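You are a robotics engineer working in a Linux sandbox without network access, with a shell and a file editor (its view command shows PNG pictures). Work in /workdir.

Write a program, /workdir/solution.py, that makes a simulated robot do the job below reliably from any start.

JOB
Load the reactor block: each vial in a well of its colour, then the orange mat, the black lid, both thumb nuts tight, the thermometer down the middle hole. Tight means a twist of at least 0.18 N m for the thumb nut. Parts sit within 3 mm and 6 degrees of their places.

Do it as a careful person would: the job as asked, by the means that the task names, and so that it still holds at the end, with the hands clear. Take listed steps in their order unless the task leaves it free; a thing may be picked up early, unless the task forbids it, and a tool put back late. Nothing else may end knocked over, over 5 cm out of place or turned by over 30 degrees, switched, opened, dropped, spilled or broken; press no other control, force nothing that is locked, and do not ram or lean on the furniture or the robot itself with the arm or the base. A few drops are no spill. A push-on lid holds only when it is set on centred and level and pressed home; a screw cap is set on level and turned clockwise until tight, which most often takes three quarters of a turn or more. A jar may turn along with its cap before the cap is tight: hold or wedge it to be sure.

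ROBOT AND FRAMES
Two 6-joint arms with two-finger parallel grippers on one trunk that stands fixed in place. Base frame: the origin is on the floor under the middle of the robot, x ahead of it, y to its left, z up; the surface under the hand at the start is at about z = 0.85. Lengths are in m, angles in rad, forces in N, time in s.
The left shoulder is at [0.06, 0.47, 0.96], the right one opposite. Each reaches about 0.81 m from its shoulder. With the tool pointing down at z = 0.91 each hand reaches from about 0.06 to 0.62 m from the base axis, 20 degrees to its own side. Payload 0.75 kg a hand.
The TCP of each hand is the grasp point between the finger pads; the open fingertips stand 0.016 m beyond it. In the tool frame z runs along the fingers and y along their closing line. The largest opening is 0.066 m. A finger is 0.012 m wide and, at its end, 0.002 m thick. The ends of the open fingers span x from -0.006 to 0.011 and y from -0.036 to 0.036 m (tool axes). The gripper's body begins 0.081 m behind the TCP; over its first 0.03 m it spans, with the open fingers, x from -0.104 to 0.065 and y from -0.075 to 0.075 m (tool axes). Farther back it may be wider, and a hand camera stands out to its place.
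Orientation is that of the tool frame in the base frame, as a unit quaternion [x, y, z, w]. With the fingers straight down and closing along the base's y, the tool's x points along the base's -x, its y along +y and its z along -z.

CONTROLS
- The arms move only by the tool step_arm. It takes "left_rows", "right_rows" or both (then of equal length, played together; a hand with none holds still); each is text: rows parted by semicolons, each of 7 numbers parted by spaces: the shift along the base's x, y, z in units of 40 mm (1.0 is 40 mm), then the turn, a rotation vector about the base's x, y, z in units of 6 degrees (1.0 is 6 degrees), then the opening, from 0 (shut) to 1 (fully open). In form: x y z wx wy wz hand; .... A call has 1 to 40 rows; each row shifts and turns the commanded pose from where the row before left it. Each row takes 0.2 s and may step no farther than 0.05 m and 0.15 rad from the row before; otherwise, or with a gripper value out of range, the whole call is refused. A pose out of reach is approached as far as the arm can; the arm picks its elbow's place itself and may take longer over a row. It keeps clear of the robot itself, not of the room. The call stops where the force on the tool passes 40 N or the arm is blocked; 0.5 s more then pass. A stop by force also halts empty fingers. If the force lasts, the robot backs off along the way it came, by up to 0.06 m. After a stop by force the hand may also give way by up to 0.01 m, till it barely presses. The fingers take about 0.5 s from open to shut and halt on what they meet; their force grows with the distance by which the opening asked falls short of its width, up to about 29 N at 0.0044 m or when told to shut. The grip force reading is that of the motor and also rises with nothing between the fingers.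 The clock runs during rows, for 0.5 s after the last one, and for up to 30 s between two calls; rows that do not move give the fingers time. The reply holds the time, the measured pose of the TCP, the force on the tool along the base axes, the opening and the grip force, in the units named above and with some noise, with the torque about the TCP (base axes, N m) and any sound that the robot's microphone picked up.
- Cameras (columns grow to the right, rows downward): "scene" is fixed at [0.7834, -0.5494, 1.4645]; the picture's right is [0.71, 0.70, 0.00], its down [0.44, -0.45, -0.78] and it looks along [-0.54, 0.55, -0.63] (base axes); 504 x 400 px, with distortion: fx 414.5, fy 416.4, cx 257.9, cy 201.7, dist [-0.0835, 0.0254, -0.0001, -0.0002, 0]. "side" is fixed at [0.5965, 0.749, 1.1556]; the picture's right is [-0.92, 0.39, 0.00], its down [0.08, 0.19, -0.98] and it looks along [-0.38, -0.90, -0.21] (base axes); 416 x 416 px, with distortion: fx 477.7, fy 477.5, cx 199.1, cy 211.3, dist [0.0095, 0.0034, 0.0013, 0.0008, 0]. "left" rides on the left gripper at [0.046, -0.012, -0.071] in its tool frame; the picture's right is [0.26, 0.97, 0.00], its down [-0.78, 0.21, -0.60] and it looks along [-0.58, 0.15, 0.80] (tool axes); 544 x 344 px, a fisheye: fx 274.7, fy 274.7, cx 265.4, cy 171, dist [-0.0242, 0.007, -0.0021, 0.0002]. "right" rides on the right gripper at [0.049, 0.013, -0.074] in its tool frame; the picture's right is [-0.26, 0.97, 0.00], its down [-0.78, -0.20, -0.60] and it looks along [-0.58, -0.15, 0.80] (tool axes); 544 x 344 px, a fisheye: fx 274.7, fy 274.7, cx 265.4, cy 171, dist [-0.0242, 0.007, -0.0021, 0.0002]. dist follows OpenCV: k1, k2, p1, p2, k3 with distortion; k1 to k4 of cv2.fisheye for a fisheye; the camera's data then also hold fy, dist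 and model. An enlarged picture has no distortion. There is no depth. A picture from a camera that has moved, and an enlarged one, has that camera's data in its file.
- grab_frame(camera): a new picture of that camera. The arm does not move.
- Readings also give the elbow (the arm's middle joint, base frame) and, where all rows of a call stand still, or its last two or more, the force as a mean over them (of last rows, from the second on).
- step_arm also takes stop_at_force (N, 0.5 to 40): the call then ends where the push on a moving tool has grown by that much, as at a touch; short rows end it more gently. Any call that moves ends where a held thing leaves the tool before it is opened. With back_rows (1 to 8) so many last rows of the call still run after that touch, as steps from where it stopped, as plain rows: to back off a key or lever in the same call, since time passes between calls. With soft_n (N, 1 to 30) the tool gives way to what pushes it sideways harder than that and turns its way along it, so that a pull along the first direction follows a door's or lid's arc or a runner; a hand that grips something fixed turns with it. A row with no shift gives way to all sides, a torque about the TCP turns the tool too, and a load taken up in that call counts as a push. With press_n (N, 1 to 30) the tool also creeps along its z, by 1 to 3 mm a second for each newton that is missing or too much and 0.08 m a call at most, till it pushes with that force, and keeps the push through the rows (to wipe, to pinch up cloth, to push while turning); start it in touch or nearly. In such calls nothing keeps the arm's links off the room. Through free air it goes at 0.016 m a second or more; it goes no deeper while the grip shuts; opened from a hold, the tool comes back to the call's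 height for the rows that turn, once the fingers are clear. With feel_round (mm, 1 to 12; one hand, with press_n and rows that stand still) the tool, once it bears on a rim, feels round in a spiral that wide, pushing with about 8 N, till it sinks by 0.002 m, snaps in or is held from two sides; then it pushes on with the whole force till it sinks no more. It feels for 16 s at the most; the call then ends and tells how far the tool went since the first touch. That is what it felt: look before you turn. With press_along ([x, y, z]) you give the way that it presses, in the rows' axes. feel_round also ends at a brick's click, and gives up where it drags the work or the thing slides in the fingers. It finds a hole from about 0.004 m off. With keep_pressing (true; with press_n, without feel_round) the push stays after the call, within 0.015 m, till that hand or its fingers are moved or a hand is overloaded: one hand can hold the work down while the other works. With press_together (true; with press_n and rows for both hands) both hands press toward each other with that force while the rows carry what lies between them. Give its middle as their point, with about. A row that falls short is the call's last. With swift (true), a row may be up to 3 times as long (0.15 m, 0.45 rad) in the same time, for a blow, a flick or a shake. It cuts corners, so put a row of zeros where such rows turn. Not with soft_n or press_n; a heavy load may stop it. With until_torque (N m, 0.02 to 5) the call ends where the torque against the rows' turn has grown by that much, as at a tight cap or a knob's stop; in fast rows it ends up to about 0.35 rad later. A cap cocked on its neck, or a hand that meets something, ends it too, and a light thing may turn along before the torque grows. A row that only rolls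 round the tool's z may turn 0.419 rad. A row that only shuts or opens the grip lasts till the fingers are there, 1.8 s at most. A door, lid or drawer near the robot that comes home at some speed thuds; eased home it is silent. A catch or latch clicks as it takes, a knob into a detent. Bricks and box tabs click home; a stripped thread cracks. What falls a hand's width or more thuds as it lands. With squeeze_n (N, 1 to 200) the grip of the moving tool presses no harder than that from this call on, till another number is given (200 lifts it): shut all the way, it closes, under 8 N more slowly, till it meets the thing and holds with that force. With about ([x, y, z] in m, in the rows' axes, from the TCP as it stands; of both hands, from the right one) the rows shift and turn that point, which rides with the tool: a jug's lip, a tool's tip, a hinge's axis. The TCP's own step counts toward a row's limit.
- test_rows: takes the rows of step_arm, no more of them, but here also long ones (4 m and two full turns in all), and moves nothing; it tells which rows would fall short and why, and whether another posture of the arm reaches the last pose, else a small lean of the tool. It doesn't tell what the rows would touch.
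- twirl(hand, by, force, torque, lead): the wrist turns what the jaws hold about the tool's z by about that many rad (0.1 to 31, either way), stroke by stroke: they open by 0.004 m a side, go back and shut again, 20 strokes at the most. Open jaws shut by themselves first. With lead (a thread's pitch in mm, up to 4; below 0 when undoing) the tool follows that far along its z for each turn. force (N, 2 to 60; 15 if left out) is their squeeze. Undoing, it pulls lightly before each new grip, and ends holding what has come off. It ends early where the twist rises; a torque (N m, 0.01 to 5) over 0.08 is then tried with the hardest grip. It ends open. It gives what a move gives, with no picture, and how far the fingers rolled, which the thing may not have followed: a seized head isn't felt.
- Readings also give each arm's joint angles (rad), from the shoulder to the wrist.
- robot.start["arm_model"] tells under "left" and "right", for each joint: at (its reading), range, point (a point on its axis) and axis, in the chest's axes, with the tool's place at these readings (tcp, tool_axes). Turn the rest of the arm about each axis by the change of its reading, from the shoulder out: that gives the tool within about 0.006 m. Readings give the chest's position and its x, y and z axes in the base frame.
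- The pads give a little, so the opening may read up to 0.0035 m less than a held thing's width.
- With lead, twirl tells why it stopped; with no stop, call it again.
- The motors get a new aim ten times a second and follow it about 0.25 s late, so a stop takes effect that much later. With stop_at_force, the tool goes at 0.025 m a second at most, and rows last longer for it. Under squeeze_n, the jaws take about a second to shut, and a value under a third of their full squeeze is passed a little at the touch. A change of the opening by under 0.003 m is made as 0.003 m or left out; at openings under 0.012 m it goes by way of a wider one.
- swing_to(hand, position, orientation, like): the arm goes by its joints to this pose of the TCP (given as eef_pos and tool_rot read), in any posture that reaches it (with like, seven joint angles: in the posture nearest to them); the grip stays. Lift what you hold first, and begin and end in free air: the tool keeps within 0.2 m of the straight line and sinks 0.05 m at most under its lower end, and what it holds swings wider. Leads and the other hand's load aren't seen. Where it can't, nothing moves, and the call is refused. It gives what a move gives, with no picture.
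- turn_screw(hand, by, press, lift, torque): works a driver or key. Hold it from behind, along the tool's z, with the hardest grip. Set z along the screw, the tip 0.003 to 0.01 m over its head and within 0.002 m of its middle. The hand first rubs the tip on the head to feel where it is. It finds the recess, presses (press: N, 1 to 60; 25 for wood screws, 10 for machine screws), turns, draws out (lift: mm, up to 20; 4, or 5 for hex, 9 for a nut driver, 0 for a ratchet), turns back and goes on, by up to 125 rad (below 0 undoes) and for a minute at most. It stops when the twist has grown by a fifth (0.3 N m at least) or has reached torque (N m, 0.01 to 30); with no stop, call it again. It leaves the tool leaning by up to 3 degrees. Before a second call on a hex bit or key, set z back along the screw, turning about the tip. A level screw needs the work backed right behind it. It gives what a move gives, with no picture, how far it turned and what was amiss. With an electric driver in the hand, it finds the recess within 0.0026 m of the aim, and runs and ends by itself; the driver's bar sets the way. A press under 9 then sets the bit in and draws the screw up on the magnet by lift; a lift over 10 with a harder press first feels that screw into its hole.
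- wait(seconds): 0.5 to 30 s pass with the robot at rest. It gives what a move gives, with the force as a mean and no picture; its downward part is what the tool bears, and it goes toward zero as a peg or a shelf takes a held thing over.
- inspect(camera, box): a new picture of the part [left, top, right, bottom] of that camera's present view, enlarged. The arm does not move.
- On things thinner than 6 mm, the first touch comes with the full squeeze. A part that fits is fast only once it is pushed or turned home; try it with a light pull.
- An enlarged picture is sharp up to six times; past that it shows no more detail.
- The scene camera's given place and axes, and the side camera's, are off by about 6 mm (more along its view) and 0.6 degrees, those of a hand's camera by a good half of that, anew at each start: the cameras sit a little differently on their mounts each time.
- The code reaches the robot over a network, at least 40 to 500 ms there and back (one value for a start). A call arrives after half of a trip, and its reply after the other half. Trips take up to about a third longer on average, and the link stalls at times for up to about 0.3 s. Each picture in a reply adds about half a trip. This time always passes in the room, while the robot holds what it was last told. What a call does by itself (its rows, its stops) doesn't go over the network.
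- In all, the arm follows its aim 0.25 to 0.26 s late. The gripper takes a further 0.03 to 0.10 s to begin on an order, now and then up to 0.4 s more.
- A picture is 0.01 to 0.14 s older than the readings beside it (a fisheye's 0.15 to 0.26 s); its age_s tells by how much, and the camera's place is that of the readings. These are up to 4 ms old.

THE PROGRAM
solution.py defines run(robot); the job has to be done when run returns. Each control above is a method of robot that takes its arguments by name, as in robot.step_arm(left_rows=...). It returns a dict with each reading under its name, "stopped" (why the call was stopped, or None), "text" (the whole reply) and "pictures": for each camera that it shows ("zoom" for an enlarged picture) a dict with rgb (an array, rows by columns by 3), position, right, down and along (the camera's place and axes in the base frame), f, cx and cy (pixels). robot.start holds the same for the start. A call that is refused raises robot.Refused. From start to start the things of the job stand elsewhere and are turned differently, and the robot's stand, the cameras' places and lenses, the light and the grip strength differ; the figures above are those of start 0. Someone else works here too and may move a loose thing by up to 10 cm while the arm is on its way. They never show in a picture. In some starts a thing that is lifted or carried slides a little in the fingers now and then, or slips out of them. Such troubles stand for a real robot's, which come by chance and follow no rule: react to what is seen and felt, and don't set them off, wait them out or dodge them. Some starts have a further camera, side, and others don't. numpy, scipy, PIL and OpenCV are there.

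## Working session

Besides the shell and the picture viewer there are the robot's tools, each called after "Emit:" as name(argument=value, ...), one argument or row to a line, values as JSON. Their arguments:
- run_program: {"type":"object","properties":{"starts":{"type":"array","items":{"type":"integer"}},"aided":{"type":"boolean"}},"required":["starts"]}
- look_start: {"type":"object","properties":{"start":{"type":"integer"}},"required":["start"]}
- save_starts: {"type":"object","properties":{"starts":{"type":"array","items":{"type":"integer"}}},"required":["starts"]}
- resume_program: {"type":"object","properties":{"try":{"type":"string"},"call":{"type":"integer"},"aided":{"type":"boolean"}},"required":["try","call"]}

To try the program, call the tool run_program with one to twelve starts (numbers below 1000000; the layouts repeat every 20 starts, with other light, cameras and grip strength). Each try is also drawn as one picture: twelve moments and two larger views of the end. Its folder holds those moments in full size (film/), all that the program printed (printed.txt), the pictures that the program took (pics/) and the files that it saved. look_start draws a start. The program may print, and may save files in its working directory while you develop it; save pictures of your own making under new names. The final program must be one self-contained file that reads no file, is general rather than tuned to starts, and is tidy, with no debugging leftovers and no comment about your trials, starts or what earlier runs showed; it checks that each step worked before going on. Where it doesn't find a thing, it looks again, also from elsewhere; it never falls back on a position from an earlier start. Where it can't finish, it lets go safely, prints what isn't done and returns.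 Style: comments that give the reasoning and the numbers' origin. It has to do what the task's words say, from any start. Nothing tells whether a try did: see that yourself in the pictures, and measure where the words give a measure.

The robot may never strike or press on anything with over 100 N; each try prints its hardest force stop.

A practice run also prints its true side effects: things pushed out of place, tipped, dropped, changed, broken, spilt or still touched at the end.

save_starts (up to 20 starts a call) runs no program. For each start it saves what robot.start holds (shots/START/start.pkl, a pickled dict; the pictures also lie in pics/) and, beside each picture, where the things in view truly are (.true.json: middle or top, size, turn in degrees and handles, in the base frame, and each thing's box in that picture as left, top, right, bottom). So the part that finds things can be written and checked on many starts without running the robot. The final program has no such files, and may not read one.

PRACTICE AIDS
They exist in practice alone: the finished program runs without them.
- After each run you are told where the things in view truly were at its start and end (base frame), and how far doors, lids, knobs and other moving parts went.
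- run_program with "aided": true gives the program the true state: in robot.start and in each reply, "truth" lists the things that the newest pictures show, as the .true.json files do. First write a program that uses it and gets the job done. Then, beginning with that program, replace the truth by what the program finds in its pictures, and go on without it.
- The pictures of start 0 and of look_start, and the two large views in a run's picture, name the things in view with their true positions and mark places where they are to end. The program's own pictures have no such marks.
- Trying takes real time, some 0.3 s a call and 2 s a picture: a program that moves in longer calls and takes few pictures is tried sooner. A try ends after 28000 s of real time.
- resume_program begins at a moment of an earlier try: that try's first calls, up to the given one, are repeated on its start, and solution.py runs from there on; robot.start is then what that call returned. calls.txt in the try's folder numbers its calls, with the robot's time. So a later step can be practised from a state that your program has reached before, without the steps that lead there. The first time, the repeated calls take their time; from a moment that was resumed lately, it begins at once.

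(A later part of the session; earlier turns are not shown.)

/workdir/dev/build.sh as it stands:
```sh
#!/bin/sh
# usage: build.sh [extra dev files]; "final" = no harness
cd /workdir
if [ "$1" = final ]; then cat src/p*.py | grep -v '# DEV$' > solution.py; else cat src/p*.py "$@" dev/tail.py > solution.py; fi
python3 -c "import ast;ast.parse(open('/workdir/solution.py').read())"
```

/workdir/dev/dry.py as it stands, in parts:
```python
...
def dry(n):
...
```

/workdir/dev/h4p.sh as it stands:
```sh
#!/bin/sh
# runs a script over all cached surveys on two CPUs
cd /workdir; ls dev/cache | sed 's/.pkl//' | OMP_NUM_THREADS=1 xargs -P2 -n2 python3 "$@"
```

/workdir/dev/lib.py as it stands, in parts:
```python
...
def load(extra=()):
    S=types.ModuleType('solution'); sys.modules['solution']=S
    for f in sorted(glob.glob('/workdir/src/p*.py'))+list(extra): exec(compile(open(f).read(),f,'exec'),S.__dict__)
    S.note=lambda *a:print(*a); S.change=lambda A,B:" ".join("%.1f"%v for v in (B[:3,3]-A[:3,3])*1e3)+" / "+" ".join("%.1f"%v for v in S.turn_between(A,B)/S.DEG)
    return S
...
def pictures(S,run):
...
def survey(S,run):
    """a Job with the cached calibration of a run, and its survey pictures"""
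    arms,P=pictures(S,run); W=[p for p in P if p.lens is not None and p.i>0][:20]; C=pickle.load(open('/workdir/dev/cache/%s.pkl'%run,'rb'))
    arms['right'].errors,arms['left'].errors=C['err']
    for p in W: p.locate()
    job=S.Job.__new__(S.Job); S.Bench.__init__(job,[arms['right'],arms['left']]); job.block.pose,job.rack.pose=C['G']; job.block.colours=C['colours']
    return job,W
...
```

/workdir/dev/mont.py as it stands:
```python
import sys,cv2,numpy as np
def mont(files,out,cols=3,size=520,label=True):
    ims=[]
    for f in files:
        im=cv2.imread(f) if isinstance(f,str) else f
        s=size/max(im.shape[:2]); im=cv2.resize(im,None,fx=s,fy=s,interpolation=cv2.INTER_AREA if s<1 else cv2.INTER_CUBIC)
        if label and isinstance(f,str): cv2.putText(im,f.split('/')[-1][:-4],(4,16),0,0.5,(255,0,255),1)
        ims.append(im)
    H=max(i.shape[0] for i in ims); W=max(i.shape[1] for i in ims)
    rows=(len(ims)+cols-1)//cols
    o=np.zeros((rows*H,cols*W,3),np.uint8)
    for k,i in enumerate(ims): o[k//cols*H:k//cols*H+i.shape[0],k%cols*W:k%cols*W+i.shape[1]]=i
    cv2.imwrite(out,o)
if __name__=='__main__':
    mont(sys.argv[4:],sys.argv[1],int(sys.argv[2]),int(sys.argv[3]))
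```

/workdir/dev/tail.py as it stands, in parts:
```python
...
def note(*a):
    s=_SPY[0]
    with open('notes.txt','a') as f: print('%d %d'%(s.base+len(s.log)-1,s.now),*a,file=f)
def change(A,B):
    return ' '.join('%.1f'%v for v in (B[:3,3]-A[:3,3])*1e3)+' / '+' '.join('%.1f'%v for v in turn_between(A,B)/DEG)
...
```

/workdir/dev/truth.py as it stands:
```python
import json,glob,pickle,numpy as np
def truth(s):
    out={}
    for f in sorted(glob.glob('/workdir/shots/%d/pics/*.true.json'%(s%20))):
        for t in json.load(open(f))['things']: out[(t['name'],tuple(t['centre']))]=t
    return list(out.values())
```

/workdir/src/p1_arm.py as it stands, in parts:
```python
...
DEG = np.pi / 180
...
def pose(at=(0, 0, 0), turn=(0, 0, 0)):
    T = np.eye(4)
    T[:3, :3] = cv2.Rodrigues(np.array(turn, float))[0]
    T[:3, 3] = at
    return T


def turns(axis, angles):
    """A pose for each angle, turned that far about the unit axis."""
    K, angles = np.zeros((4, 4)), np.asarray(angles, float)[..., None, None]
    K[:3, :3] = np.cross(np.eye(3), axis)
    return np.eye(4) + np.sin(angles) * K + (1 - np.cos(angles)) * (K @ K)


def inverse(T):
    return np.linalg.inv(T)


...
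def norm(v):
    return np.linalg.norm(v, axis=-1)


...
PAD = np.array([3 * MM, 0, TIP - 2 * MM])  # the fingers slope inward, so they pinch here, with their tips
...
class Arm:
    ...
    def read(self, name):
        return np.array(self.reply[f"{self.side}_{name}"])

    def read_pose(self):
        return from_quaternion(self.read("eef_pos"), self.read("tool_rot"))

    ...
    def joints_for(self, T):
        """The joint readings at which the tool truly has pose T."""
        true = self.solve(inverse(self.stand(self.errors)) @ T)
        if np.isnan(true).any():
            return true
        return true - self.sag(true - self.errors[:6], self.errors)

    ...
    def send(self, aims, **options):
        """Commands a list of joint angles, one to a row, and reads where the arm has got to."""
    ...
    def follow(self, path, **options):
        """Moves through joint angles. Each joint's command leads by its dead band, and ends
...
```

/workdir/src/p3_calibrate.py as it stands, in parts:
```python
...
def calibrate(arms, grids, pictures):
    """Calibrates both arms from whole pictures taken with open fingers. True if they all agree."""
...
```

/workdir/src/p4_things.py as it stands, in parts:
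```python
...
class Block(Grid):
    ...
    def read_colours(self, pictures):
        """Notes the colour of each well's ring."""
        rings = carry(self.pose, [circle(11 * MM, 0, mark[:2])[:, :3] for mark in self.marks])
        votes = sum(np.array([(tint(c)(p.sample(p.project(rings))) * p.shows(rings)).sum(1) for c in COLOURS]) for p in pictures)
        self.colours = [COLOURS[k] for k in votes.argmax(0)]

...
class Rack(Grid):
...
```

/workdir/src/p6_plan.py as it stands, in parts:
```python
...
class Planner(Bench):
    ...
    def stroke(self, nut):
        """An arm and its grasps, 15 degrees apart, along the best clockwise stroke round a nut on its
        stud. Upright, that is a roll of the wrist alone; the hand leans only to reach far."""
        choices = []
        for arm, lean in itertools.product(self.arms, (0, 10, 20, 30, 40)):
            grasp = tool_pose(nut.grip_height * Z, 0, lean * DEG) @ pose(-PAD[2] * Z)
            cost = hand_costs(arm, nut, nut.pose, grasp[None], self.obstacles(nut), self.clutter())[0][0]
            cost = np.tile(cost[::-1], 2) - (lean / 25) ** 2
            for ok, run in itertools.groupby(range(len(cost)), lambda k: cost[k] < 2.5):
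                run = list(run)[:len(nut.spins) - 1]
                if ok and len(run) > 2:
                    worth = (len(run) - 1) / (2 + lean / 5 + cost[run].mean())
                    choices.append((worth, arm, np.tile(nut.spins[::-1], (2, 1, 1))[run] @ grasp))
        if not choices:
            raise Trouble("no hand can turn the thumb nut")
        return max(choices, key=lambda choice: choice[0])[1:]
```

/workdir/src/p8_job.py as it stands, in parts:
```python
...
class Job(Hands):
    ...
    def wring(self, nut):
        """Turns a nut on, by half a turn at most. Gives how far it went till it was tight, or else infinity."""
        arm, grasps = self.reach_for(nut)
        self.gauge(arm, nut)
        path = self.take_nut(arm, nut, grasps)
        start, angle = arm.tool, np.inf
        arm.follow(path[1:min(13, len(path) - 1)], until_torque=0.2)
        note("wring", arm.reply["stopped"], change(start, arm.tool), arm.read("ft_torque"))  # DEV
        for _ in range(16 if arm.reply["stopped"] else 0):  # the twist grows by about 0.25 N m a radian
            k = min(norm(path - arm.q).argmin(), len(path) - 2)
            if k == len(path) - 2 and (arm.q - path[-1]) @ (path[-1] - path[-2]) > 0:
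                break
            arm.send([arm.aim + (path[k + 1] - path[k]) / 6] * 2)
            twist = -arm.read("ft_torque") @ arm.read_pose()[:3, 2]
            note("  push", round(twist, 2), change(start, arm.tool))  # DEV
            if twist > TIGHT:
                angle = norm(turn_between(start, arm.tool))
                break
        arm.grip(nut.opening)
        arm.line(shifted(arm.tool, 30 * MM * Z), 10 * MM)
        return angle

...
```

```bash
cd /workdir && python3 - <<'E'
def sub(f,a,b):
    s=open(f).read(); assert s.count(a)==1,(f,a,s.count(a)); open(f,'w').write(s.replace(a,b))
sub('src/p8_job.py','''        start, angle = arm.tool, np.inf
        arm.follow(path[1:min(13, len(path) - 1)], until_torque=0.2)
        note("wring", arm.reply["stopped"], change(start, arm.tool), arm.read("ft_torque"))  # DEV
        for _ in range(16 if arm.reply["stopped"] else 0):  # the twist grows by about 0.25 N m a radian
            k = min(norm(path - arm.q).argmin(), len(path) - 2)
            if k == len(path) - 2 and (arm.q - path[-1]) @ (path[-1] - path[-2]) > 0:
                break
            arm.send([arm.aim + (path[k + 1] - path[k]) / 6] * 2)
            twist = -arm.read("ft_torque") @ arm.read_pose()[:3, 2]
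''','''        start, angle = arm.tool, np.inf
        arm.follow(path[1:min(13, len(path) - 1)], until_torque=0.2)
        note("wring", arm.reply["stopped"], change(start, arm.tool), arm.read("ft_torque"))  # DEV
        onward = nut.pose @ turns(Z, -2.5 * DEG) @ inverse(nut.pose)
        for _ in range(16 if arm.reply["stopped"] else 0):  # the twist grows by about 0.25 N m a radian
            if norm(path - arm.q).argmin() == len(path) - 1:
                break
            arm.send([arm.aim + arm.joints_for(onward @ arm.tool) - arm.joints_for(arm.tool)] * 2)
            twist = -arm.read("ft_torque") @ arm.read_pose()[:3, 2]
''')
sub('src/p6_plan.py',"pose(-PAD[2] * Z)","pose(-PAD * [lean > 0, 0, 1])")
E
grep -n "wring\|push" runs/022*/notes.txt | head -20; python3 - <<'E'
import pickle,numpy as np
L=pickle.load(open(__import__('glob').glob('/workdir/runs/022*/log.pkl')[0],'rb'))
print([(r['right_ft_torque']) for n,k,r in L if 'right_ft_torque' in r and abs(r['right_ft_torque'][2])>.3][:10])
E
```

```text
131:840 1364   push 0.117 lag 18 [-0.06  0.05  0.05] [1.4 2.  0.5] 0.0255 [(0.366, -0.124, 0.926, -102, 0), (0.359, 0.054, 0.927, 173, 0)] [(0.362, -0.036, 0.913, -88, 0)]
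132:841 1365   push 0.241 lag 15 [-0.21  0.14  0.03] [3.1 3.3 0.2] 0.0255 [(0.366, -0.124, 0.926, -109, 0), (0.359, 0.054, 0.927, 173, 0)] [(0.362, -0.036, 0.913, -88, 0)]
133:842 1366   push 0.36 lag 16 [ 0.02 -0.12  0.06] [-0.6  0.4 -0.6] 0.0242 [(0.366, -0.124, 0.926, -102, 0), (0.359, 0.054, 0.927, 173, 0)] [(0.362, -0.036, 0.913, -88, 0)]
134:843 1367   push 0.476 lag 20 [-0.17  0.03  0.05] [-3.3 -3.6  0.6] 0.0242 [(0.366, -0.124, 0.926, -109, 0), (0.359, 0.054, 0.927, 173, 0)] [(0.362, -0.036, 0.913, -88, 0)]
135:844 1368   push 0.601 lag 15 [-0.31  0.2   0.05] [2.2 2.8 1.6] 0.0242 [(0.366, -0.124, 0.926, -116, 0), (0.359, 0.054, 0.927, 173, 0)] [(0.362, -0.036, 0.913, -88, 0)]
136:845 1369   push 0.718 lag 17 [-0.24  0.13  0.06] [1.9 1.3 0.3] 0.0242 [(0.366, -0.124, 0.926, -122, 0), (0.359, 0.054, 0.927, 173, 0)] [(0.362, -0.036, 0.913, -88, 0)]
137:846 1370   push 0.836 lag 20 [-0.15  0.02  0.05] [-1.  -0.5 -0.4] 0.0242 [(0.366, -0.124, 0.926, -129, 0), (0.359, 0.054, 0.927, 173, 0)] [(0.362, -0.036, 0.913, -88, 0)]
138:847 1371   push 0.959 lag 17 [ 0.31 -0.33  0.08] [-6.5 -8.2 -0.1] 0.0242 [(0.366, -0.124, 0.926, -136, 0), (0.359, 0.054, 0.927, 172, 0)] [(0.362, -0.036, 0.913, -88, 0)]
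139:848 1372   push 1.077 lag 18 [ 0.18 -0.32  0.08] [-3.9 -4.6 -0.1] 0.0242 [(0.366, -0.124, 0.926, -143, 0), (0.359, 0.054, 0.927, 172, 0)] [(0.362, -0.036, 0.913, -88, 0)]
140:849 1373   push 1.192 lag 24 [ 0.04 -0.16  0.03] [-2.8 -3.   0.4] 0.0242 [(0.365, -0.124, 0.926, -150, 0), (0.359, 0.054, 0.927, 172, 0)] [(0.362, -0.036, 0.913, -88, 0)]
141:850 1374   push 1.313 lag 23 [ 0.22 -0.35  0.1 ] [-5.  -5.3 -0.2] 0.0242 [(0.365, -0.124, 0.926, -157, 0), (0.359, 0.054, 0.927, 172, 0)] [(0.362, -0.036, 0.913, -88, 0)]
142:851 1375   push 1.436 lag 20 [-0.14  0.01  0.1 ] [-1.6 -0.5  0.5] 0.0242 [(0.365, -0.124, 0.926, -164, 0), (0.359, 0.054, 0.927, 172, 0)] [(0.362, -0.036, 0.913, -88, 0)]
143:852 1376   push 1.558 lag 18 [ 0.02 -0.09  0.09] [1.2 2.  0.5] 0.0242 [(0.365, -0.124, 0.926, -171, 0), (0.359, 0.054, 0.927, 172, 0)] [(0.362, -0.036, 0.913, -88, 0)]
144:853 1377   push 1.68 lag 16 [ 0.09 -0.25  0.06] [-2.6 -2.4 -0.1] 0.0242 [(0.365, -0.124, 0.926, -178, 0), (0.359, 0.054, 0.927, 172, 0)] [(0.362, -0.036, 0.913, -88, 0)]
145:854 1378   push 1.799 lag 17 [ 0.26 -0.18  0.09] [-0.8  0.5  0.7] 0.0242 [(0.365, -0.124, 0.926, 176, 0), (0.359, 0.054, 0.927, 172, 0)] [(0.362, -0.036, 0.913, -88, 0)]
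146:855 1379   push 1.919 lag 17 [ 0.14 -0.01  0.07] [2.7 1.3 0.2] 0.0242 [(0.365, -0.124, 0.926, 169, 0), (0.359, 0.054, 0.927, 172, 0)] [(0.362, -0.036, 0.913, -88, 0)]
147:856 1380   push 2.04 lag 15 [ 0.07 -0.06  0.04] [ 0.3 -0.6  0.1] 0.0242 [(0.365, -0.124, 0.926, 162, 0), (0.359, 0.054, 0.927, 172, 0)] [(0.362, -0.036, 0.913, -88, 0)]
148:857 1381   push 2.156 lag 19 [-0.09  0.13 -0.01] [ 4.3  4.  -0.5] 0.0242 [(0.365, -0.124, 0.926, 155, 0), (0.359, 0.053, 0.927, 172, 0)] [(0.362, -0.036, 0.913, -88, 0)]
149:858 1382   push 2.28 lag 16 [ 0.15 -0.03  0.01] [1.1 1.8 0.2] 0.0242 [(0.365, -0.124, 0.926, 148, 0), (0.359, 0.053, 0.927, 172, 0)] [(0.362, -0.036, 0.913, -88, 0)]
150:859 1383   push 2.401 lag 15 [ 0.26 -0.31  0.06] [-2.3 -2.6  0.1] 0.0242 [(0.365, -0.124, 0.926, 141, 0), (0.359, 0.053, 0.927, 172, 0)] [(0.361, -0.036, 0.913, -88, 0)]
[[0.26, -0.16, 0.36], [0.18, -0.16, 0.32], [-0.19, 0.26, 0.33], [-0.19, 0.22, 0.4]]
```

```bash
cd /workdir && cat dev/h0.py && cat > dev/i4.py <<'E'
from lib import *
S=load(); LOG=[]; S.note=lambda *a:LOG.append(' '.join(map(str,a)))
for run in sys.argv[1:]:
    arms,P=pictures(S,run); W=[p for p in P if p.lens is not None and p.i>0][:20]; C=pickle.load(open('/workdir/dev/cache/%s.pkl'%run,'rb'))
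    B,R=S.Block(),S.Rack(); LOG.clear(); t=time.time()
    ok=S.calibrate([arms['right'],arms['left']],(B,R),W); B.read_colours(W)
    print(run,ok,LOG,S.change(C['G'][0],B.pose),B.colours==C['colours'],round(time.time()-t))
E
dev/h4p.sh dev/i4.py
```

```text
from lib import *
S=load(); S.note=lambda *a:None
for run in sys.argv[1:]:
    arms,P=pictures(S,run); W=[p for p in P if p.lens is not None and p.i>0][:20]; G=[S.Block(),S.Rack()]
    ok=S.calibrate([arms['right'],arms['left']],G,W); G[0].read_colours(W)
    pickle.dump(dict(err=[arms[h].errors for h in('right','left')],G=[g.pose for g in G],colours=G[0].colours),open('/workdir/dev/cache/%s.pkl'%run,'wb')); print(run,ok)
010_start25 True ['cal [[9, 7], [6, 6]] [0.49 0.57 1.18] 0.2'] -0.0 0.4 0.0 / 0.0 0.0 0.0 True 16
010_start26 True ['cal [[6, 5], [5, 8]] [0.16 0.16 0.19] 0.1'] 0.0 0.0 0.0 / 0.0 0.0 0.0 True 15
010_start20 True ['cal [[9, 8], [5, 7]] [0.23 0.24 0.26] 0.11'] -0.0 0.0 0.0 / 0.0 0.0 0.0 True 16
010_start24 True ['cal [[9, 8], [5, 8]] [0.17 0.18 0.2 ] 0.1'] 0.0 0.0 0.0 / 0.0 0.0 0.0 True 15
010_start33 True ['cal [[9, 6], [5, 9]] [0.24 0.25 0.25] 0.14'] -0.0 -0.0 0.0 / 0.0 0.0 -0.0 True 16
010_start34 True ['cal [[8, 10], [5, 10]] [0.19 0.2  0.2 ] 0.11'] 0.1 0.1 0.0 / 0.0 0.0 -0.0 True 16
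010_start37 True ['cal [[9, 6], [5, 8]] [0.19 0.2  0.32] 0.13'] -0.0 -0.0 0.0 / 0.0 0.0 0.0 True 16
010_start38 True ['cal [[9, 8], [5, 8]] [0.17 0.2  0.22] 0.1'] -0.1 0.0 0.0 / 0.0 0.0 -0.0 True 16
010_start39 True ['cal [[8, 5], [5, 8]] [0.21 0.23 0.29] 0.11'] -0.1 0.0 0.0 / 0.0 0.0 -0.0 True 17
011_start57 True ['cal [[9, 6], [5, 8]] [0.21 0.22 0.25] 0.14'] -0.1 -0.0 0.0 / 0.0 0.0 -0.0 True 15
018_start40 True ['cal [[9, 7], [6, 7]] [0.21 0.21 0.27] 0.11'] -0.0 -0.0 0.0 / 0.0 0.0 -0.0 True 16
018_start46 True ['cal [[8, 6], [6, 7]] [0.3  0.32 0.38] 0.14'] -0.0 0.0 0.0 / 0.0 0.0 0.0 True 16
018_start58 True ['cal [[10, 7], [6, 9]] [0.27 0.28 0.48] 0.15'] -0.1 0.0 0.0 / 0.0 0.0 -0.0 True 16
018_start63 True ['cal [[9, 6], [5, 9]] [0.22 0.23 0.24] 0.15'] -0.0 0.1 0.0 / 0.0 0.0 -0.0 True 16
```

```bash
cd /workdir && (echo 3; echo 19; echo 18; echo 13) | OMP_NUM_THREADS=1 xargs -P2 -n2 python3 dev/dry.py 2>&1 | sed 's/array//g; s/00000000000[0-9]*//g' | cut -c1-600; dev/build.sh
```

```text
3 t 1600 grips 22 max lean 40 strokes 14 {'stroke right 22 0.0'}  
19 t 1623 grips 22 max lean 50 strokes 14 {'stroke right 22 0.0'}  
18 t 2183 grips 21 max lean 40 strokes 24 {'stroke right 9 40.', 'stroke right 22 0.0'} EXC recovery: TROUBLE the thumb nuts don't get tight 
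13 t 1573 grips 20 max lean 50 strokes 13 {'stroke right 23 0.0', 'stroke left 22 0.0'}  
```

Emit:
run_program(
  starts=[301,302,304,305,307,309,312,313,316,317,318,319],
  aided=true,
)

```text
start 301: the program ran to its end; ended at 2518 s after 1499 calls; force stops 0; side effects: none; picture: runs/023_start301/film.png
truly, at the start (base frame, m): reactor block middle [0.387, -0.066, 0.891], turned -88.0 degrees; red vial middle [0.324, 0.028, 0.872], turned 47.0 degrees; yellow vial middle [0.274, 0.035, 0.872], turned 23.0 degrees; green vial middle [0.468, 0.295, 0.872], turned 66.0 degrees; blue vial middle [0.469, 0.155, 0.876], turned -90.0 degrees; purple vial middle [0.337, 0.334, 0.872], turned 57.0 degrees; blue vial middle [0.463, 0.041, 0.872], turned -115.0 degrees; purple vial middle [0.427, 0.113, 0.876], turned -90.0 degrees; red vial middle [0.26, 0.19, 0.872], turned 1.0 degrees; yellow vial middle [0.244, 0.281, 0.872], turned -153.0 degrees; green vial middle [0.414, 0.302, 0.872], turned 179.0 degrees; seal mat middle [0.487, -0.109, 0.862], turned -90.0 degrees; reactor lid middle [0.289, -0.111, 0.865], turned -100.0 degrees; thermometer middle [0.469, 0.197, 0.904], turned -90.0 degrees; thumb nut middle [0.248, 0.15, 0.858], turned -91.0 degrees; thumb nut middle [0.366, 0.074, 0.858], turned -92.0 degrees
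truly, at the end (base frame, m): reactor block middle [0.377, -0.066, 0.891], turned -87.0 degrees; red vial middle [0.392, -0.065, 0.88], turned 111.0 degrees; yellow vial middle [0.361, -0.037, 0.88], turned 10.0 degrees; green vial middle [0.396, -0.125, 0.88], turned -95.0 degrees; blue vial middle [0.364, -0.097, 0.88], turned -99.0 degrees; purple vial middle [0.391, -0.035, 0.88], turned 107.0 degrees; blue vial middle [0.389, -0.005, 0.88], turned -127.0 degrees; purple vial middle [0.366, -0.126, 0.88], turned 108.0 degrees; red vial middle [0.359, -0.007, 0.88], turned -41.0 degrees; yellow vial middle [0.394, -0.095, 0.88], turned 151.0 degrees; green vial middle [0.362, -0.067, 0.88], turned -118.0 degrees; seal mat middle [0.377, -0.066, 0.905], turned -87.0 degrees; reactor lid middle [0.377, -0.066, 0.913], turned -87.0 degrees; thermometer middle [0.378, -0.066, 0.896], turned -40.0 degrees; thumb nut middle [0.373, 0.023, 0.926], turned -74.0 degrees; thumb nut middle [0.382, -0.155, 0.926], turned -138.0 degrees
Looking again: the block isn't where it was.
Looking again: the thumb nut isn't on its stud.
Looking again: the block isn't where it was.
Looking again: the block isn't where it was.
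Looking again: the block isn't where it was.
Looking again: the block isn't where it was.
The reactor block is loaded.

start 302: the program ran to its end; ended at 2379 s after 1359 calls; force stops 0; side effects: none; picture: runs/023_start302/film.png
truly, at the start (base frame, m): reactor block middle [0.373, -0.133, 0.891], turned 92.0 degrees; red vial middle [0.44, -0.03, 0.872], turned -6.0 degrees; yellow vial middle [0.285, 0.222, 0.872], turned 1.0 degrees; green vial middle [0.424, 0.012, 0.872], turned -76.0 degrees; blue vial middle [0.415, 0.242, 0.872], turned 171.0 degrees; purple vial middle [0.249, 0.042, 0.872], turned 33.0 degrees; blue vial middle [0.361, 0.188, 0.872], turned -76.0 degrees; purple vial middle [0.245, 0.135, 0.872], turned -13.0 degrees; red vial middle [0.466, 0.217, 0.872], turned 95.0 degrees; yellow vial middle [0.389, 0.011, 0.872], turned -138.0 degrees; green vial middle [0.25, 0.096, 0.872], turned 111.0 degrees; seal mat middle [0.481, -0.166, 0.862], turned -92.0 degrees; reactor lid middle [0.289, -0.097, 0.865], turned -90.0 degrees; thermometer middle [0.469, 0.147, 0.904], turned -90.0 degrees; thumb nut middle [0.34, 0.117, 0.876], turned -13.0 degrees; thumb nut middle [0.33, 0.242, 0.858], turned 61.0 degrees
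truly, at the end (base frame, m): reactor block middle [0.367, -0.138, 0.891], turned 94.0 degrees; red vial middle [0.386, -0.196, 0.88], turned 164.0 degrees; yellow vial middle [0.35, -0.108, 0.88], turned -78.0 degrees; green vial middle [0.348, -0.079, 0.88], turned -143.0 degrees; blue vial middle [0.356, -0.198, 0.88], turned -113.0 degrees; purple vial middle [0.354, -0.168, 0.88], turned 145.0 degrees; blue vial middle [0.38, -0.106, 0.88], turned 145.0 degrees; purple vial middle [0.378, -0.077, 0.88], turned 69.0 degrees; red vial middle [0.352, -0.138, 0.88], turned -67.0 degrees; yellow vial middle [0.384, -0.166, 0.88], turned -104.0 degrees; green vial middle [0.382, -0.136, 0.88], turned 115.0 degrees; seal mat middle [0.367, -0.138, 0.905], turned -86.0 degrees; reactor lid middle [0.367, -0.138, 0.913], turned 94.0 degrees; thermometer middle [0.367, -0.138, 0.896], turned -97.0 degrees; thumb nut middle [0.373, -0.226, 0.926], turned -27.0 degrees; thumb nut middle [0.361, -0.049, 0.926], turned 164.0 degrees
Looking again: the fingers met something beside the yellow vial.
Looking again: the block isn't where it was.
Looking again: the block isn't where it was.
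Looking again: the block isn't where it was.
Looking again: the block isn't where it was.
Gave up: the thermometer doesn't sit in its place. Not done: the thermometer.

start 304: the program ran to its end; ended at 2425 s after 1270 calls; force stops 0; side effects: none; picture: runs/023_start304/film.png
truly, at the start (base frame, m): reactor block middle [0.453, -0.207, 0.891], turned -89.0 degrees; red vial middle [0.412, -0.047, 0.872], turned -109.0 degrees; yellow vial middle [0.374, 0.196, 0.872], turned 13.0 degrees; green vial middle [0.497, 0.151, 0.872], turned -88.0 degrees; blue vial middle [0.294, 0.12, 0.872], turned 134.0 degrees; purple vial middle [0.343, -0.074, 0.872], turned 32.0 degrees; blue vial middle [0.502, 0.187, 0.872], turned 76.0 degrees; purple vial middle [0.294, 0.194, 0.872], turned -145.0 degrees; red vial middle [0.465, 0.175, 0.872], turned -101.0 degrees; yellow vial middle [0.381, 0.154, 0.872], turned 60.0 degrees; green vial middle [0.311, 0.069, 0.872], turned -52.0 degrees; seal mat middle [0.539, -0.164, 0.862], turned -88.0 degrees; reactor lid middle [0.327, -0.245, 0.865], turned -84.0 degrees; thermometer middle [0.519, 0.097, 0.904], turned -90.0 degrees; thumb nut middle [0.531, -0.062, 0.873], turned -107.0 degrees; thumb nut middle [0.366, 0.102, 0.876], turned 70.0 degrees
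truly, at the end (base frame, m): reactor block middle [0.448, -0.208, 0.891], turned -88.0 degrees; red vial middle [0.463, -0.207, 0.88], turned 133.0 degrees; yellow vial middle [0.464, -0.237, 0.88], turned 90.0 degrees; green vial middle [0.433, -0.209, 0.88], turned 111.0 degrees; blue vial middle [0.434, -0.239, 0.88], turned 16.0 degrees; purple vial middle [0.462, -0.178, 0.88], turned 21.0 degrees; blue vial middle [0.46, -0.148, 0.88], turned -87.0 degrees; purple vial middle [0.436, -0.269, 0.88], turned 53.0 degrees; red vial middle [0.43, -0.149, 0.88], turned -154.0 degrees; yellow vial middle [0.432, -0.179, 0.88], turned -24.0 degrees; green vial middle [0.466, -0.268, 0.88], turned 128.0 degrees; seal mat middle [0.447, -0.208, 0.905], turned -88.0 degrees; reactor lid middle [0.447, -0.209, 0.913], turned 92.0 degrees; thermometer middle [0.548, 0.081, 0.869], turned 160.0 degrees; thumb nut middle [0.451, -0.297, 0.926], turned -131.0 degrees; thumb nut middle [0.444, -0.119, 0.926], turned 110.0 degrees
Looking again: the block isn't where it was.
Looking again: the block isn't where it was.
Looking again: the block isn't where it was.
Looking again: the block isn't where it was.
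Gave up: the block isn't where it was. Not done: the thermometer.

start 305: the program ran to its end; ended at 2193 s after 1320 calls; force stops 0; side effects: none; picture: runs/023_start305/film.png
truly, at the start (base frame, m): reactor block middle [0.413, -0.2, 0.891], turned -90.0 degrees; red vial middle [0.527, 0.153, 0.872], turned 46.0 degrees; yellow vial middle [0.293, -0.019, 0.872], turned -162.0 degrees; green vial middle [0.531, 0.233, 0.872], turned -79.0 degrees; blue vial middle [0.482, 0.186, 0.872], turned -76.0 degrees; purple vial middle [0.299, 0.104, 0.872], turned -117.0 degrees; blue vial middle [0.44, 0.251, 0.872], turned -99.0 degrees; purple vial middle [0.292, 0.028, 0.872], turned -161.0 degrees; red vial middle [0.519, 0.013, 0.876], turned 177.0 degrees; yellow vial middle [0.531, -0.029, 0.872], turned -172.0 degrees; green vial middle [0.447, 0.182, 0.872], turned 100.0 degrees; seal mat middle [0.491, -0.196, 0.862], turned -90.0 degrees; reactor lid middle [0.322, -0.152, 0.865], turned -92.0 degrees; thermometer middle [0.519, 0.097, 0.904], turned -90.0 degrees; thumb nut middle [0.434, 0.156, 0.858], turned -158.0 degrees; thumb nut middle [0.283, -0.067, 0.858], turned 66.0 degrees
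truly, at the end (base frame, m): reactor block middle [0.404, -0.202, 0.891], turned -90.0 degrees; red vial middle [0.389, -0.141, 0.88], turned 110.0 degrees; yellow vial middle [0.389, -0.171, 0.88], turned 161.0 degrees; green vial middle [0.418, -0.262, 0.88], turned 13.0 degrees; blue vial middle [0.419, -0.142, 0.88], turned 39.0 degrees; purple vial middle [0.419, -0.171, 0.88], turned 171.0 degrees; blue vial middle [0.388, -0.232, 0.88], turned -60.0 degrees; purple vial middle [0.388, -0.262, 0.88], turned -126.0 degrees; red vial middle [0.418, -0.202, 0.88], turned -140.0 degrees; yellow vial middle [0.419, -0.232, 0.88], turned -68.0 degrees; green vial middle [0.389, -0.202, 0.88], turned -112.0 degrees; seal mat middle [0.404, -0.201, 0.905], turned -90.0 degrees; reactor lid middle [0.403, -0.202, 0.913], turned 90.0 degrees; thermometer middle [0.429, -0.03, 0.864], turned 90.0 degrees; thumb nut middle [0.403, -0.291, 0.926], turned 35.0 degrees; thumb nut middle [0.404, -0.113, 0.926], turned -142.0 degrees
Looking again: the thermometer can't be set there with this grip.
Looking again: the thermometer can't be set there with this grip.
Looking again: the thermometer can't be set there with this grip.
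Looking again: the thermometer can't be set there with this grip.
Gave up: the thermometer can't be set there with this grip. Not done: the thermometer.

start 307: the program ran to its end; ended at 3305 s after 1767 calls; force stops 0; side effects: none; picture: runs/023_start307/film.png
truly, at the start (base frame, m): reactor block middle [0.429, -0.151, 0.891], turned -97.0 degrees; red vial middle [0.292, 0.219, 0.872], turned 163.0 degrees; yellow vial middle [0.378, 0.224, 0.872], turned 26.0 degrees; green vial middle [0.334, 0.213, 0.872], turned 122.0 degrees; blue vial middle [0.316, -0.016, 0.872], turned 66.0 degrees; purple vial middle [0.456, 0.25, 0.872], turned -44.0 degrees; blue vial middle [0.305, 0.064, 0.872], turned -102.0 degrees; purple vial middle [0.516, 0.008, 0.872], turned -38.0 degrees; red vial middle [0.317, 0.022, 0.872], turned 148.0 degrees; yellow vial middle [0.417, 0.01, 0.872], turned -75.0 degrees; green vial middle [0.477, 0.105, 0.876], turned -90.0 degrees; seal mat middle [0.547, -0.157, 0.862], turned -78.0 degrees; reactor lid middle [0.325, -0.157, 0.865], turned -93.0 degrees; thermometer middle [0.519, 0.147, 0.904], turned -90.0 degrees; thumb nut middle [0.43, 0.192, 0.858], turned 165.0 degrees; thumb nut middle [0.367, 0.15, 0.876], turned -20.0 degrees
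truly, at the end (base frame, m): reactor block middle [0.419, -0.15, 0.891], turned -96.0 degrees; red vial middle [0.41, -0.089, 0.88], turned 155.0 degrees; yellow vial middle [0.431, -0.181, 0.88], turned -80.0 degrees; green vial middle [0.404, -0.149, 0.88], turned 63.0 degrees; blue vial middle [0.401, -0.179, 0.88], turned 152.0 degrees; purple vial middle [0.437, -0.122, 0.88], turned -115.0 degrees; blue vial middle [0.44, -0.092, 0.88], turned -112.0 degrees; purple vial middle [0.398, -0.208, 0.88], turned 71.0 degrees; red vial middle [0.433, -0.152, 0.88], turned -115.0 degrees; yellow vial middle [0.407, -0.119, 0.88], turned -143.0 degrees; green vial middle [0.428, -0.211, 0.88], turned 27.0 degrees; seal mat middle [0.419, -0.15, 0.905], turned 84.0 degrees; reactor lid middle [0.419, -0.15, 0.913], turned 84.0 degrees; thermometer middle [0.454, 0.028, 0.884], turned 91.0 degrees; thumb nut middle [0.427, -0.062, 0.926], turned 90.0 degrees; thumb nut middle [0.41, -0.239, 0.926], turned 65.0 degrees
Looking again: the purple vial isn't where it was.
Looking again: the purple vial isn't where it was.
Looking again: the purple vial isn't where it was.
Looking again: the purple vial has shifted in the fingers.
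Looking again: the right arm stopped: stopped in row 7 (right hand): the held thing left the tool; the commanded pose is now the measured one.
Looking again: the thermometer can't be set there with this grip.
Looking again: the thermometer can't be set there with this grip.
Looking again: the thermometer can't be set there with this grip.
Looking again: the thermometer can't be set there with this grip.
Gave up: the thermometer can't be set there with this grip. Not done: the thermometer.

start 309: the program ran to its end; ended at 2620 s after 1344 calls; force stops 0; side effects: none; picture: runs/023_start309/film.png
truly, at the start (base frame, m): reactor block middle [0.443, -0.175, 0.891], turned -88.0 degrees; red vial middle [0.286, 0.149, 0.872], turned 74.0 degrees; yellow vial middle [0.456, 0.211, 0.872], turned 35.0 degrees; green vial middle [0.47, 0.148, 0.872], turned 91.0 degrees; blue vial middle [0.307, 0.013, 0.872], turned -42.0 degrees; purple vial middle [0.409, 0.215, 0.872], turned -94.0 degrees; blue vial middle [0.287, -0.033, 0.872], turned 41.0 degrees; purple vial middle [0.476, -0.037, 0.872], turned 81.0 degrees; red vial middle [0.518, 0.143, 0.872], turned -102.0 degrees; yellow vial middle [0.3, 0.1, 0.872], turned 42.0 degrees; green vial middle [0.414, 0.141, 0.872], turned 144.0 degrees; seal mat middle [0.528, -0.204, 0.862], turned -87.0 degrees; reactor lid middle [0.341, -0.17, 0.865], turned -97.0 degrees; thermometer middle [0.519, 0.097, 0.904], turned -90.0 degrees; thumb nut middle [0.383, -0.032, 0.858], turned -3.0 degrees; thumb nut middle [0.343, 0.164, 0.858], turned -127.0 degrees
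truly, at the end (base frame, m): reactor block middle [0.434, -0.177, 0.891], turned -87.0 degrees; red vial middle [0.417, -0.117, 0.88], turned -42.0 degrees; yellow vial middle [0.451, -0.206, 0.88], turned -106.0 degrees; green vial middle [0.452, -0.236, 0.88], turned -105.0 degrees; blue vial middle [0.446, -0.116, 0.88], turned 7.0 degrees; purple vial middle [0.422, -0.237, 0.88], turned 92.0 degrees; blue vial middle [0.42, -0.208, 0.88], turned 132.0 degrees; purple vial middle [0.448, -0.146, 0.88], turned 10.0 degrees; red vial middle [0.449, -0.176, 0.88], turned -157.0 degrees; yellow vial middle [0.418, -0.147, 0.88], turned -29.0 degrees; green vial middle [0.419, -0.177, 0.88], turned 40.0 degrees; seal mat middle [0.434, -0.176, 0.905], turned -87.0 degrees; reactor lid middle [0.434, -0.177, 0.913], turned -87.0 degrees; thermometer middle [0.404, 0.143, 0.864], turned 80.0 degrees; thumb nut middle [0.43, -0.088, 0.926], turned 90.0 degrees; thumb nut middle [0.438, -0.265, 0.926], turned -72.0 degrees
Looking again: the block isn't where it was.
Looking again: the block isn't where it was.
Looking again: the block isn't where it was.
Looking again: the block isn't where it was.
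Gave up: the block isn't where it was. Not done: the thermometer.

start 312: the program ran to its end; ended at 2602 s after 1459 calls; force stops 0; side effects: none; picture: runs/023_start312/film.png
truly, at the start (base frame, m): reactor block middle [0.435, -0.231, 0.891], turned 103.0 degrees; red vial middle [0.435, 0.013, 0.876], turned -90.0 degrees; yellow vial middle [0.34, 0.141, 0.872], turned 173.0 degrees; green vial middle [0.296, 0.067, 0.872], turned 15.0 degrees; blue vial middle [0.489, -0.033, 0.872], turned 80.0 degrees; purple vial middle [0.529, 0.133, 0.872], turned -97.0 degrees; blue vial middle [0.514, 0.186, 0.872], turned -131.0 degrees; purple vial middle [0.321, 0.197, 0.872], turned -109.0 degrees; red vial middle [0.351, -0.05, 0.872], turned -158.0 degrees; yellow vial middle [0.425, 0.222, 0.872], turned 16.0 degrees; green vial middle [0.384, 0.187, 0.872], turned 63.0 degrees; seal mat middle [0.555, -0.221, 0.862], turned -88.0 degrees; reactor lid middle [0.329, -0.204, 0.865], turned -85.0 degrees; thermometer middle [0.519, 0.097, 0.904], turned -90.0 degrees; thumb nut middle [0.291, 0.01, 0.858], turned 91.0 degrees; thumb nut middle [0.529, 0.012, 0.876], turned 23.0 degrees
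truly, at the end (base frame, m): reactor block middle [0.425, -0.234, 0.891], turned 101.0 degrees; red vial middle [0.41, -0.237, 0.88], turned -36.0 degrees; yellow vial middle [0.446, -0.261, 0.88], turned 4.0 degrees; green vial middle [0.398, -0.178, 0.88], turned 45.0 degrees; blue vial middle [0.434, -0.202, 0.88], turned 88.0 degrees; purple vial middle [0.416, -0.267, 0.88], turned -83.0 degrees; blue vial middle [0.422, -0.296, 0.88], turned -146.0 degrees; purple vial middle [0.428, -0.173, 0.88], turned -40.0 degrees; red vial middle [0.451, -0.29, 0.88], turned -26.0 degrees; yellow vial middle [0.404, -0.208, 0.88], turned 89.0 degrees; green vial middle [0.44, -0.231, 0.88], turned -57.0 degrees; seal mat middle [0.425, -0.235, 0.905], turned 101.0 degrees; reactor lid middle [0.425, -0.234, 0.913], turned -78.0 degrees; thermometer middle [0.414, -0.066, 0.884], turned 58.0 degrees; thumb nut middle [0.442, -0.322, 0.926], turned 173.0 degrees; thumb nut middle [0.407, -0.147, 0.926], turned 179.0 degrees
Looking again: the thumb nut doesn't go in.
Looking again: the block isn't where it was.
Looking again: the block isn't where it was.
Looking again: the block isn't where it was.
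Looking again: the block isn't where it was.
Gave up: the block isn't where it was. Not done: the thermometer.

start 313: the program ran to its end; ended at 2440 s after 1147 calls; force stops 0; side effects: none; picture: runs/023_start313/film.png
truly, at the start (base frame, m): reactor block middle [0.39, -0.06, 0.891], turned -90.0 degrees; red vial middle [0.459, 0.285, 0.872], turned -13.0 degrees; yellow vial middle [0.394, 0.245, 0.872], turned 113.0 degrees; green vial middle [0.384, 0.282, 0.872], turned -26.0 degrees; blue vial middle [0.325, 0.287, 0.872], turned 104.0 degrees; purple vial middle [0.345, 0.067, 0.872], turned 94.0 degrees; blue vial middle [0.242, 0.175, 0.872], turned -46.0 degrees; purple vial middle [0.25, 0.258, 0.872], turned -130.0 degrees; red vial middle [0.446, 0.059, 0.872], turned 76.0 degrees; yellow vial middle [0.301, 0.113, 0.876], turned -90.0 degrees; green vial middle [0.406, 0.066, 0.872], turned -19.0 degrees; seal mat middle [0.47, -0.107, 0.862], turned -88.0 degrees; reactor lid middle [0.274, -0.041, 0.865], turned -93.0 degrees; thermometer middle [0.469, 0.197, 0.904], turned -90.0 degrees; thumb nut middle [0.288, 0.079, 0.862], turned -178.0 degrees; thumb nut middle [0.441, 0.144, 0.876], turned -39.0 degrees
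truly, at the end (base frame, m): reactor block middle [0.38, -0.062, 0.891], turned -91.0 degrees; red vial middle [0.396, -0.062, 0.88], turned 109.0 degrees; yellow vial middle [0.395, -0.092, 0.88], turned 156.0 degrees; green vial middle [0.394, -0.122, 0.88], turned -41.0 degrees; blue vial middle [0.397, -0.003, 0.88], turned 159.0 degrees; purple vial middle [0.364, -0.121, 0.88], turned -29.0 degrees; blue vial middle [0.365, -0.091, 0.88], turned -161.0 degrees; purple vial middle [0.396, -0.032, 0.88], turned -55.0 degrees; red vial middle [0.367, -0.002, 0.88], turned 8.0 degrees; yellow vial middle [0.366, -0.032, 0.88], turned -122.0 degrees; green vial middle [0.366, -0.061, 0.88], turned 25.0 degrees; seal mat middle [0.381, -0.062, 0.905], turned -91.0 degrees; reactor lid middle [0.38, -0.062, 0.913], turned -91.0 degrees; thermometer middle [0.38, -0.062, 0.896], turned -74.0 degrees; thumb nut middle [0.379, -0.151, 0.926], turned -160.0 degrees; thumb nut middle [0.382, 0.027, 0.926], turned -106.0 degrees
The reactor block is loaded.

start 316: the program ran to its end; ended at 2430 s after 1461 calls; force stops 0; side effects: none; picture: runs/023_start316/film.png
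truly, at the start (base frame, m): reactor block middle [0.435, -0.198, 0.891], turned -103.0 degrees; red vial middle [0.324, 0.214, 0.872], turned -129.0 degrees; yellow vial middle [0.389, -0.034, 0.872], turned -109.0 degrees; green vial middle [0.435, 0.189, 0.872], turned 6.0 degrees; blue vial middle [0.389, 0.232, 0.872], turned 16.0 degrees; purple vial middle [0.347, -0.054, 0.872], turned -135.0 degrees; blue vial middle [0.288, 0.095, 0.872], turned -156.0 degrees; purple vial middle [0.315, -0.011, 0.872], turned -118.0 degrees; red vial middle [0.36, 0.163, 0.872], turned 8.0 degrees; yellow vial middle [0.461, -0.052, 0.872], turned 109.0 degrees; green vial middle [0.295, 0.155, 0.872], turned 115.0 degrees; seal mat middle [0.555, -0.171, 0.862], turned -82.0 degrees; reactor lid middle [0.31, -0.206, 0.865], turned -90.0 degrees; thermometer middle [0.519, 0.097, 0.904], turned -90.0 degrees; thumb nut middle [0.521, 0.003, 0.876], turned -150.0 degrees; thumb nut middle [0.474, 0.13, 0.858], turned -112.0 degrees
truly, at the end (base frame, m): reactor block middle [0.429, -0.199, 0.891], turned -103.0 degrees; red vial middle [0.428, -0.138, 0.88], turned 28.0 degrees; yellow vial middle [0.421, -0.167, 0.88], turned 133.0 degrees; green vial middle [0.43, -0.261, 0.88], turned -171.0 degrees; blue vial middle [0.408, -0.225, 0.88], turned -105.0 degrees; purple vial middle [0.45, -0.174, 0.88], turned -56.0 degrees; blue vial middle [0.457, -0.144, 0.88], turned -171.0 degrees; purple vial middle [0.401, -0.255, 0.88], turned 94.0 degrees; red vial middle [0.443, -0.203, 0.88], turned 160.0 degrees; yellow vial middle [0.437, -0.232, 0.88], turned -10.0 degrees; green vial middle [0.414, -0.196, 0.88], turned -139.0 degrees; seal mat middle [0.428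, -0.2, 0.905], turned 77.0 degrees; reactor lid middle [0.428, -0.199, 0.913], turned -103.0 degrees; thermometer middle [0.562, -0.076, 0.864], turned 116.0 degrees; thumb nut middle [0.409, -0.286, 0.926], turned -20.0 degrees; thumb nut middle [0.449, -0.112, 0.926], turned -97.0 degrees
Looking again: the thumb nut isn't where it was.
Looking again: the fingers met something beside the thumb nut.
Looking again: the block isn't where it was.
Looking again: the block isn't where it was.
Looking again: the block isn't where it was.
Looking again: the block isn't where it was.
Gave up: the block isn't where it was. Not done: the thermometer.

start 317: the program ran to its end; ended at 4580 s after 2804 calls; force stops 0; side effects: none; picture: runs/023_start317/film.png
truly, at the start (base frame, m): reactor block middle [0.44, -0.01, 0.891], turned -90.0 degrees; red vial middle [0.35, 0.092, 0.872], turned 90.0 degrees; yellow vial middle [0.4, 0.375, 0.872], turned 58.0 degrees; green vial middle [0.52, 0.364, 0.872], turned -84.0 degrees; blue vial middle [0.438, 0.323, 0.872], turned -134.0 degrees; purple vial middle [0.387, 0.324, 0.872], turned -115.0 degrees; blue vial middle [0.393, 0.163, 0.876], turned -90.0 degrees; purple vial middle [0.469, 0.286, 0.872], turned -32.0 degrees; red vial middle [0.451, 0.121, 0.872], turned -61.0 degrees; yellow vial middle [0.299, 0.165, 0.872], turned -53.0 degrees; green vial middle [0.31, 0.096, 0.872], turned -145.0 degrees; seal mat middle [0.544, 0.001, 0.862], turned -91.0 degrees; reactor lid middle [0.331, -0.05, 0.865], turned -88.0 degrees; thermometer middle [0.519, 0.247, 0.904], turned -90.0 degrees; thumb nut middle [0.483, 0.094, 0.858], turned -44.0 degrees; thumb nut middle [0.35, 0.145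, 0.876], turned 30.0 degrees
truly, at the end (base frame, m): reactor block middle [0.426, -0.012, 0.891], turned -89.0 degrees; red vial middle [0.41, 0.048, 0.88], turned -174.0 degrees; yellow vial middle [0.442, -0.041, 0.88], turned 59.0 degrees; green vial middle [0.411, -0.012, 0.88], turned -156.0 degrees; blue vial middle [0.412, -0.042, 0.88], turned -43.0 degrees; purple vial middle [0.441, 0.019, 0.88], turned 159.0 degrees; blue vial middle [0.44, 0.048, 0.88], turned 130.0 degrees; purple vial middle [0.412, -0.072, 0.88], turned 8.0 degrees; red vial middle [0.441, -0.012, 0.88], turned -23.0 degrees; yellow vial middle [0.41, 0.018, 0.88], turned -130.0 degrees; green vial middle [0.442, -0.071, 0.88], turned -7.0 degrees; seal mat middle [0.426, -0.012, 0.905], turned -89.0 degrees; reactor lid middle [0.426, -0.012, 0.913], turned -89.0 degrees; thermometer middle [0.426, -0.011, 0.896], turned -43.0 degrees; thumb nut middle [0.428, -0.101, 0.926], turned 167.0 degrees; thumb nut middle [0.425, 0.077, 0.926], turned -75.0 degrees
Looking again: the green vial doesn't go in.
Looking again: the red vial doesn't go in.
Looking again: the blue vial doesn't go in.
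Looking again: the purple vial doesn't go in.
Looking again: the red vial has shifted in the fingers.
Looking again: the block isn't where it was.
Looking again: the block isn't where it was.
Looking again: the block isn't where it was.
Looking again: the block isn't where it was.
The reactor block is loaded.

start 318: the program ran to its end; ended at 2595 s after 1392 calls; force stops 0; side effects: none; picture: runs/023_start318/film.png
truly, at the start (base frame, m): reactor block middle [0.49, -0.11, 0.891], turned -90.0 degrees; red vial middle [0.46, 0.203, 0.872], turned -71.0 degrees; yellow vial middle [0.568, 0.192, 0.872], turned -96.0 degrees; green vial middle [0.423, 0.218, 0.872], turned 92.0 degrees; blue vial middle [0.425, 0.024, 0.872], turned -48.0 degrees; purple vial middle [0.347, 0.118, 0.872], turned -8.0 degrees; blue vial middle [0.508, 0.025, 0.872], turned 127.0 degrees; purple vial middle [0.41, 0.251, 0.872], turned -8.0 degrees; red vial middle [0.433, -0.016, 0.872], turned -157.0 degrees; yellow vial middle [0.355, 0.154, 0.872], turned 167.0 degrees; green vial middle [0.373, 0.215, 0.872], turned -45.0 degrees; seal mat middle [0.6, -0.185, 0.862], turned -101.0 degrees; reactor lid middle [0.38, -0.164, 0.865], turned -86.0 degrees; thermometer middle [0.569, 0.147, 0.904], turned -90.0 degrees; thumb nut middle [0.56, 0.011, 0.858], turned 46.0 degrees; thumb nut middle [0.361, 0.015, 0.858], turned -113.0 degrees
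truly, at the end (base frame, m): reactor block middle [0.461, -0.108, 0.891], turned -78.0 degrees; red vial middle [0.434, -0.053, 0.88], turned 104.0 degrees; yellow vial middle [0.482, -0.134, 0.88], turned -116.0 degrees; green vial middle [0.446, -0.112, 0.88], turned 51.0 degrees; blue vial middle [0.452, -0.141, 0.88], turned -21.0 degrees; purple vial middle [0.458, -0.17, 0.88], turned -41.0 degrees; blue vial middle [0.463, -0.046, 0.88], turned 139.0 degrees; purple vial middle [0.469, -0.076, 0.88], turned 89.0 degrees; red vial middle [0.476, -0.105, 0.88], turned -146.0 degrees; yellow vial middle [0.44, -0.082, 0.88], turned -101.0 degrees; green vial middle [0.488, -0.164, 0.88], turned -8.0 degrees; seal mat middle [0.461, -0.108, 0.905], turned -78.0 degrees; reactor lid middle [0.461, -0.108, 0.913], turned 102.0 degrees; thermometer middle [0.569, 0.147, 0.904], turned -90.0 degrees; thumb nut middle [0.443, -0.021, 0.927], turned -150.0 degrees; thumb nut middle [0.479, -0.195, 0.928], turned -128.0 degrees
Looking again: the fingers met something beside the thumb nut.
Looking again: the thumb nut isn't on its stud.
Looking again: the thumb nut isn't on its stud.
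Gave up: the thumb nut isn't on its stud. Not done: tightening them, the thermometer.

start 319: the program ran to its end; ended at 2323 s after 1264 calls; force stops 0; side effects: none; picture: runs/023_start319/film.png
truly, at the start (base frame, m): reactor block middle [0.373, -0.138, 0.891], turned -98.0 degrees; red vial middle [0.306, 0.243, 0.872], turned -76.0 degrees; yellow vial middle [0.244, 0.025, 0.872], turned 108.0 degrees; green vial middle [0.469, 0.063, 0.876], turned -90.0 degrees; blue vial middle [0.46, -0.004, 0.872], turned -97.0 degrees; purple vial middle [0.33, 0.204, 0.857], turned -14.0 degrees; blue vial middle [0.4, 0.024, 0.872], turned -18.0 degrees; purple vial middle [0.312, 0.007, 0.872], turned -163.0 degrees; red vial middle [0.328, 0.295, 0.872], turned -171.0 degrees; yellow vial middle [0.251, 0.163, 0.872], turned -17.0 degrees; green vial middle [0.243, 0.116, 0.872], turned -156.0 degrees; seal mat middle [0.48, -0.136, 0.862], turned -94.0 degrees; reactor lid middle [0.269, -0.134, 0.865], turned -95.0 degrees; thermometer middle [0.469, 0.147, 0.904], turned -90.0 degrees; thumb nut middle [0.422, 0.208, 0.858], turned 115.0 degrees; thumb nut middle [0.473, 0.215, 0.858], turned -54.0 degrees
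truly, at the end (base frame, m): reactor block middle [0.365, -0.138, 0.891], turned -96.0 degrees; red vial middle [0.356, -0.076, 0.88], turned 105.0 degrees; yellow vial middle [0.377, -0.169, 0.88], turned -151.0 degrees; green vial middle [0.35, -0.136, 0.88], turned -43.0 degrees; blue vial middle [0.347, -0.166, 0.88], turned 136.0 degrees; purple vial middle [0.344, -0.196, 0.88], turned 62.0 degrees; blue vial middle [0.386, -0.079, 0.88], turned -10.0 degrees; purple vial middle [0.383, -0.11, 0.88], turned 120.0 degrees; red vial middle [0.379, -0.14, 0.88], turned 6.0 degrees; yellow vial middle [0.352, -0.107, 0.88], turned -102.0 degrees; green vial middle [0.373, -0.199, 0.88], turned 176.0 degrees; seal mat middle [0.364, -0.138, 0.905], turned 84.0 degrees; reactor lid middle [0.364, -0.138, 0.913], turned -96.0 degrees; thermometer middle [0.365, -0.139, 0.896], turned -82.0 degrees; thumb nut middle [0.374, -0.049, 0.926], turned 58.0 degrees; thumb nut middle [0.355, -0.226, 0.926], turned -103.0 degrees
Looking again: the thumb nut isn't where it was.
The reactor block is loaded.
```

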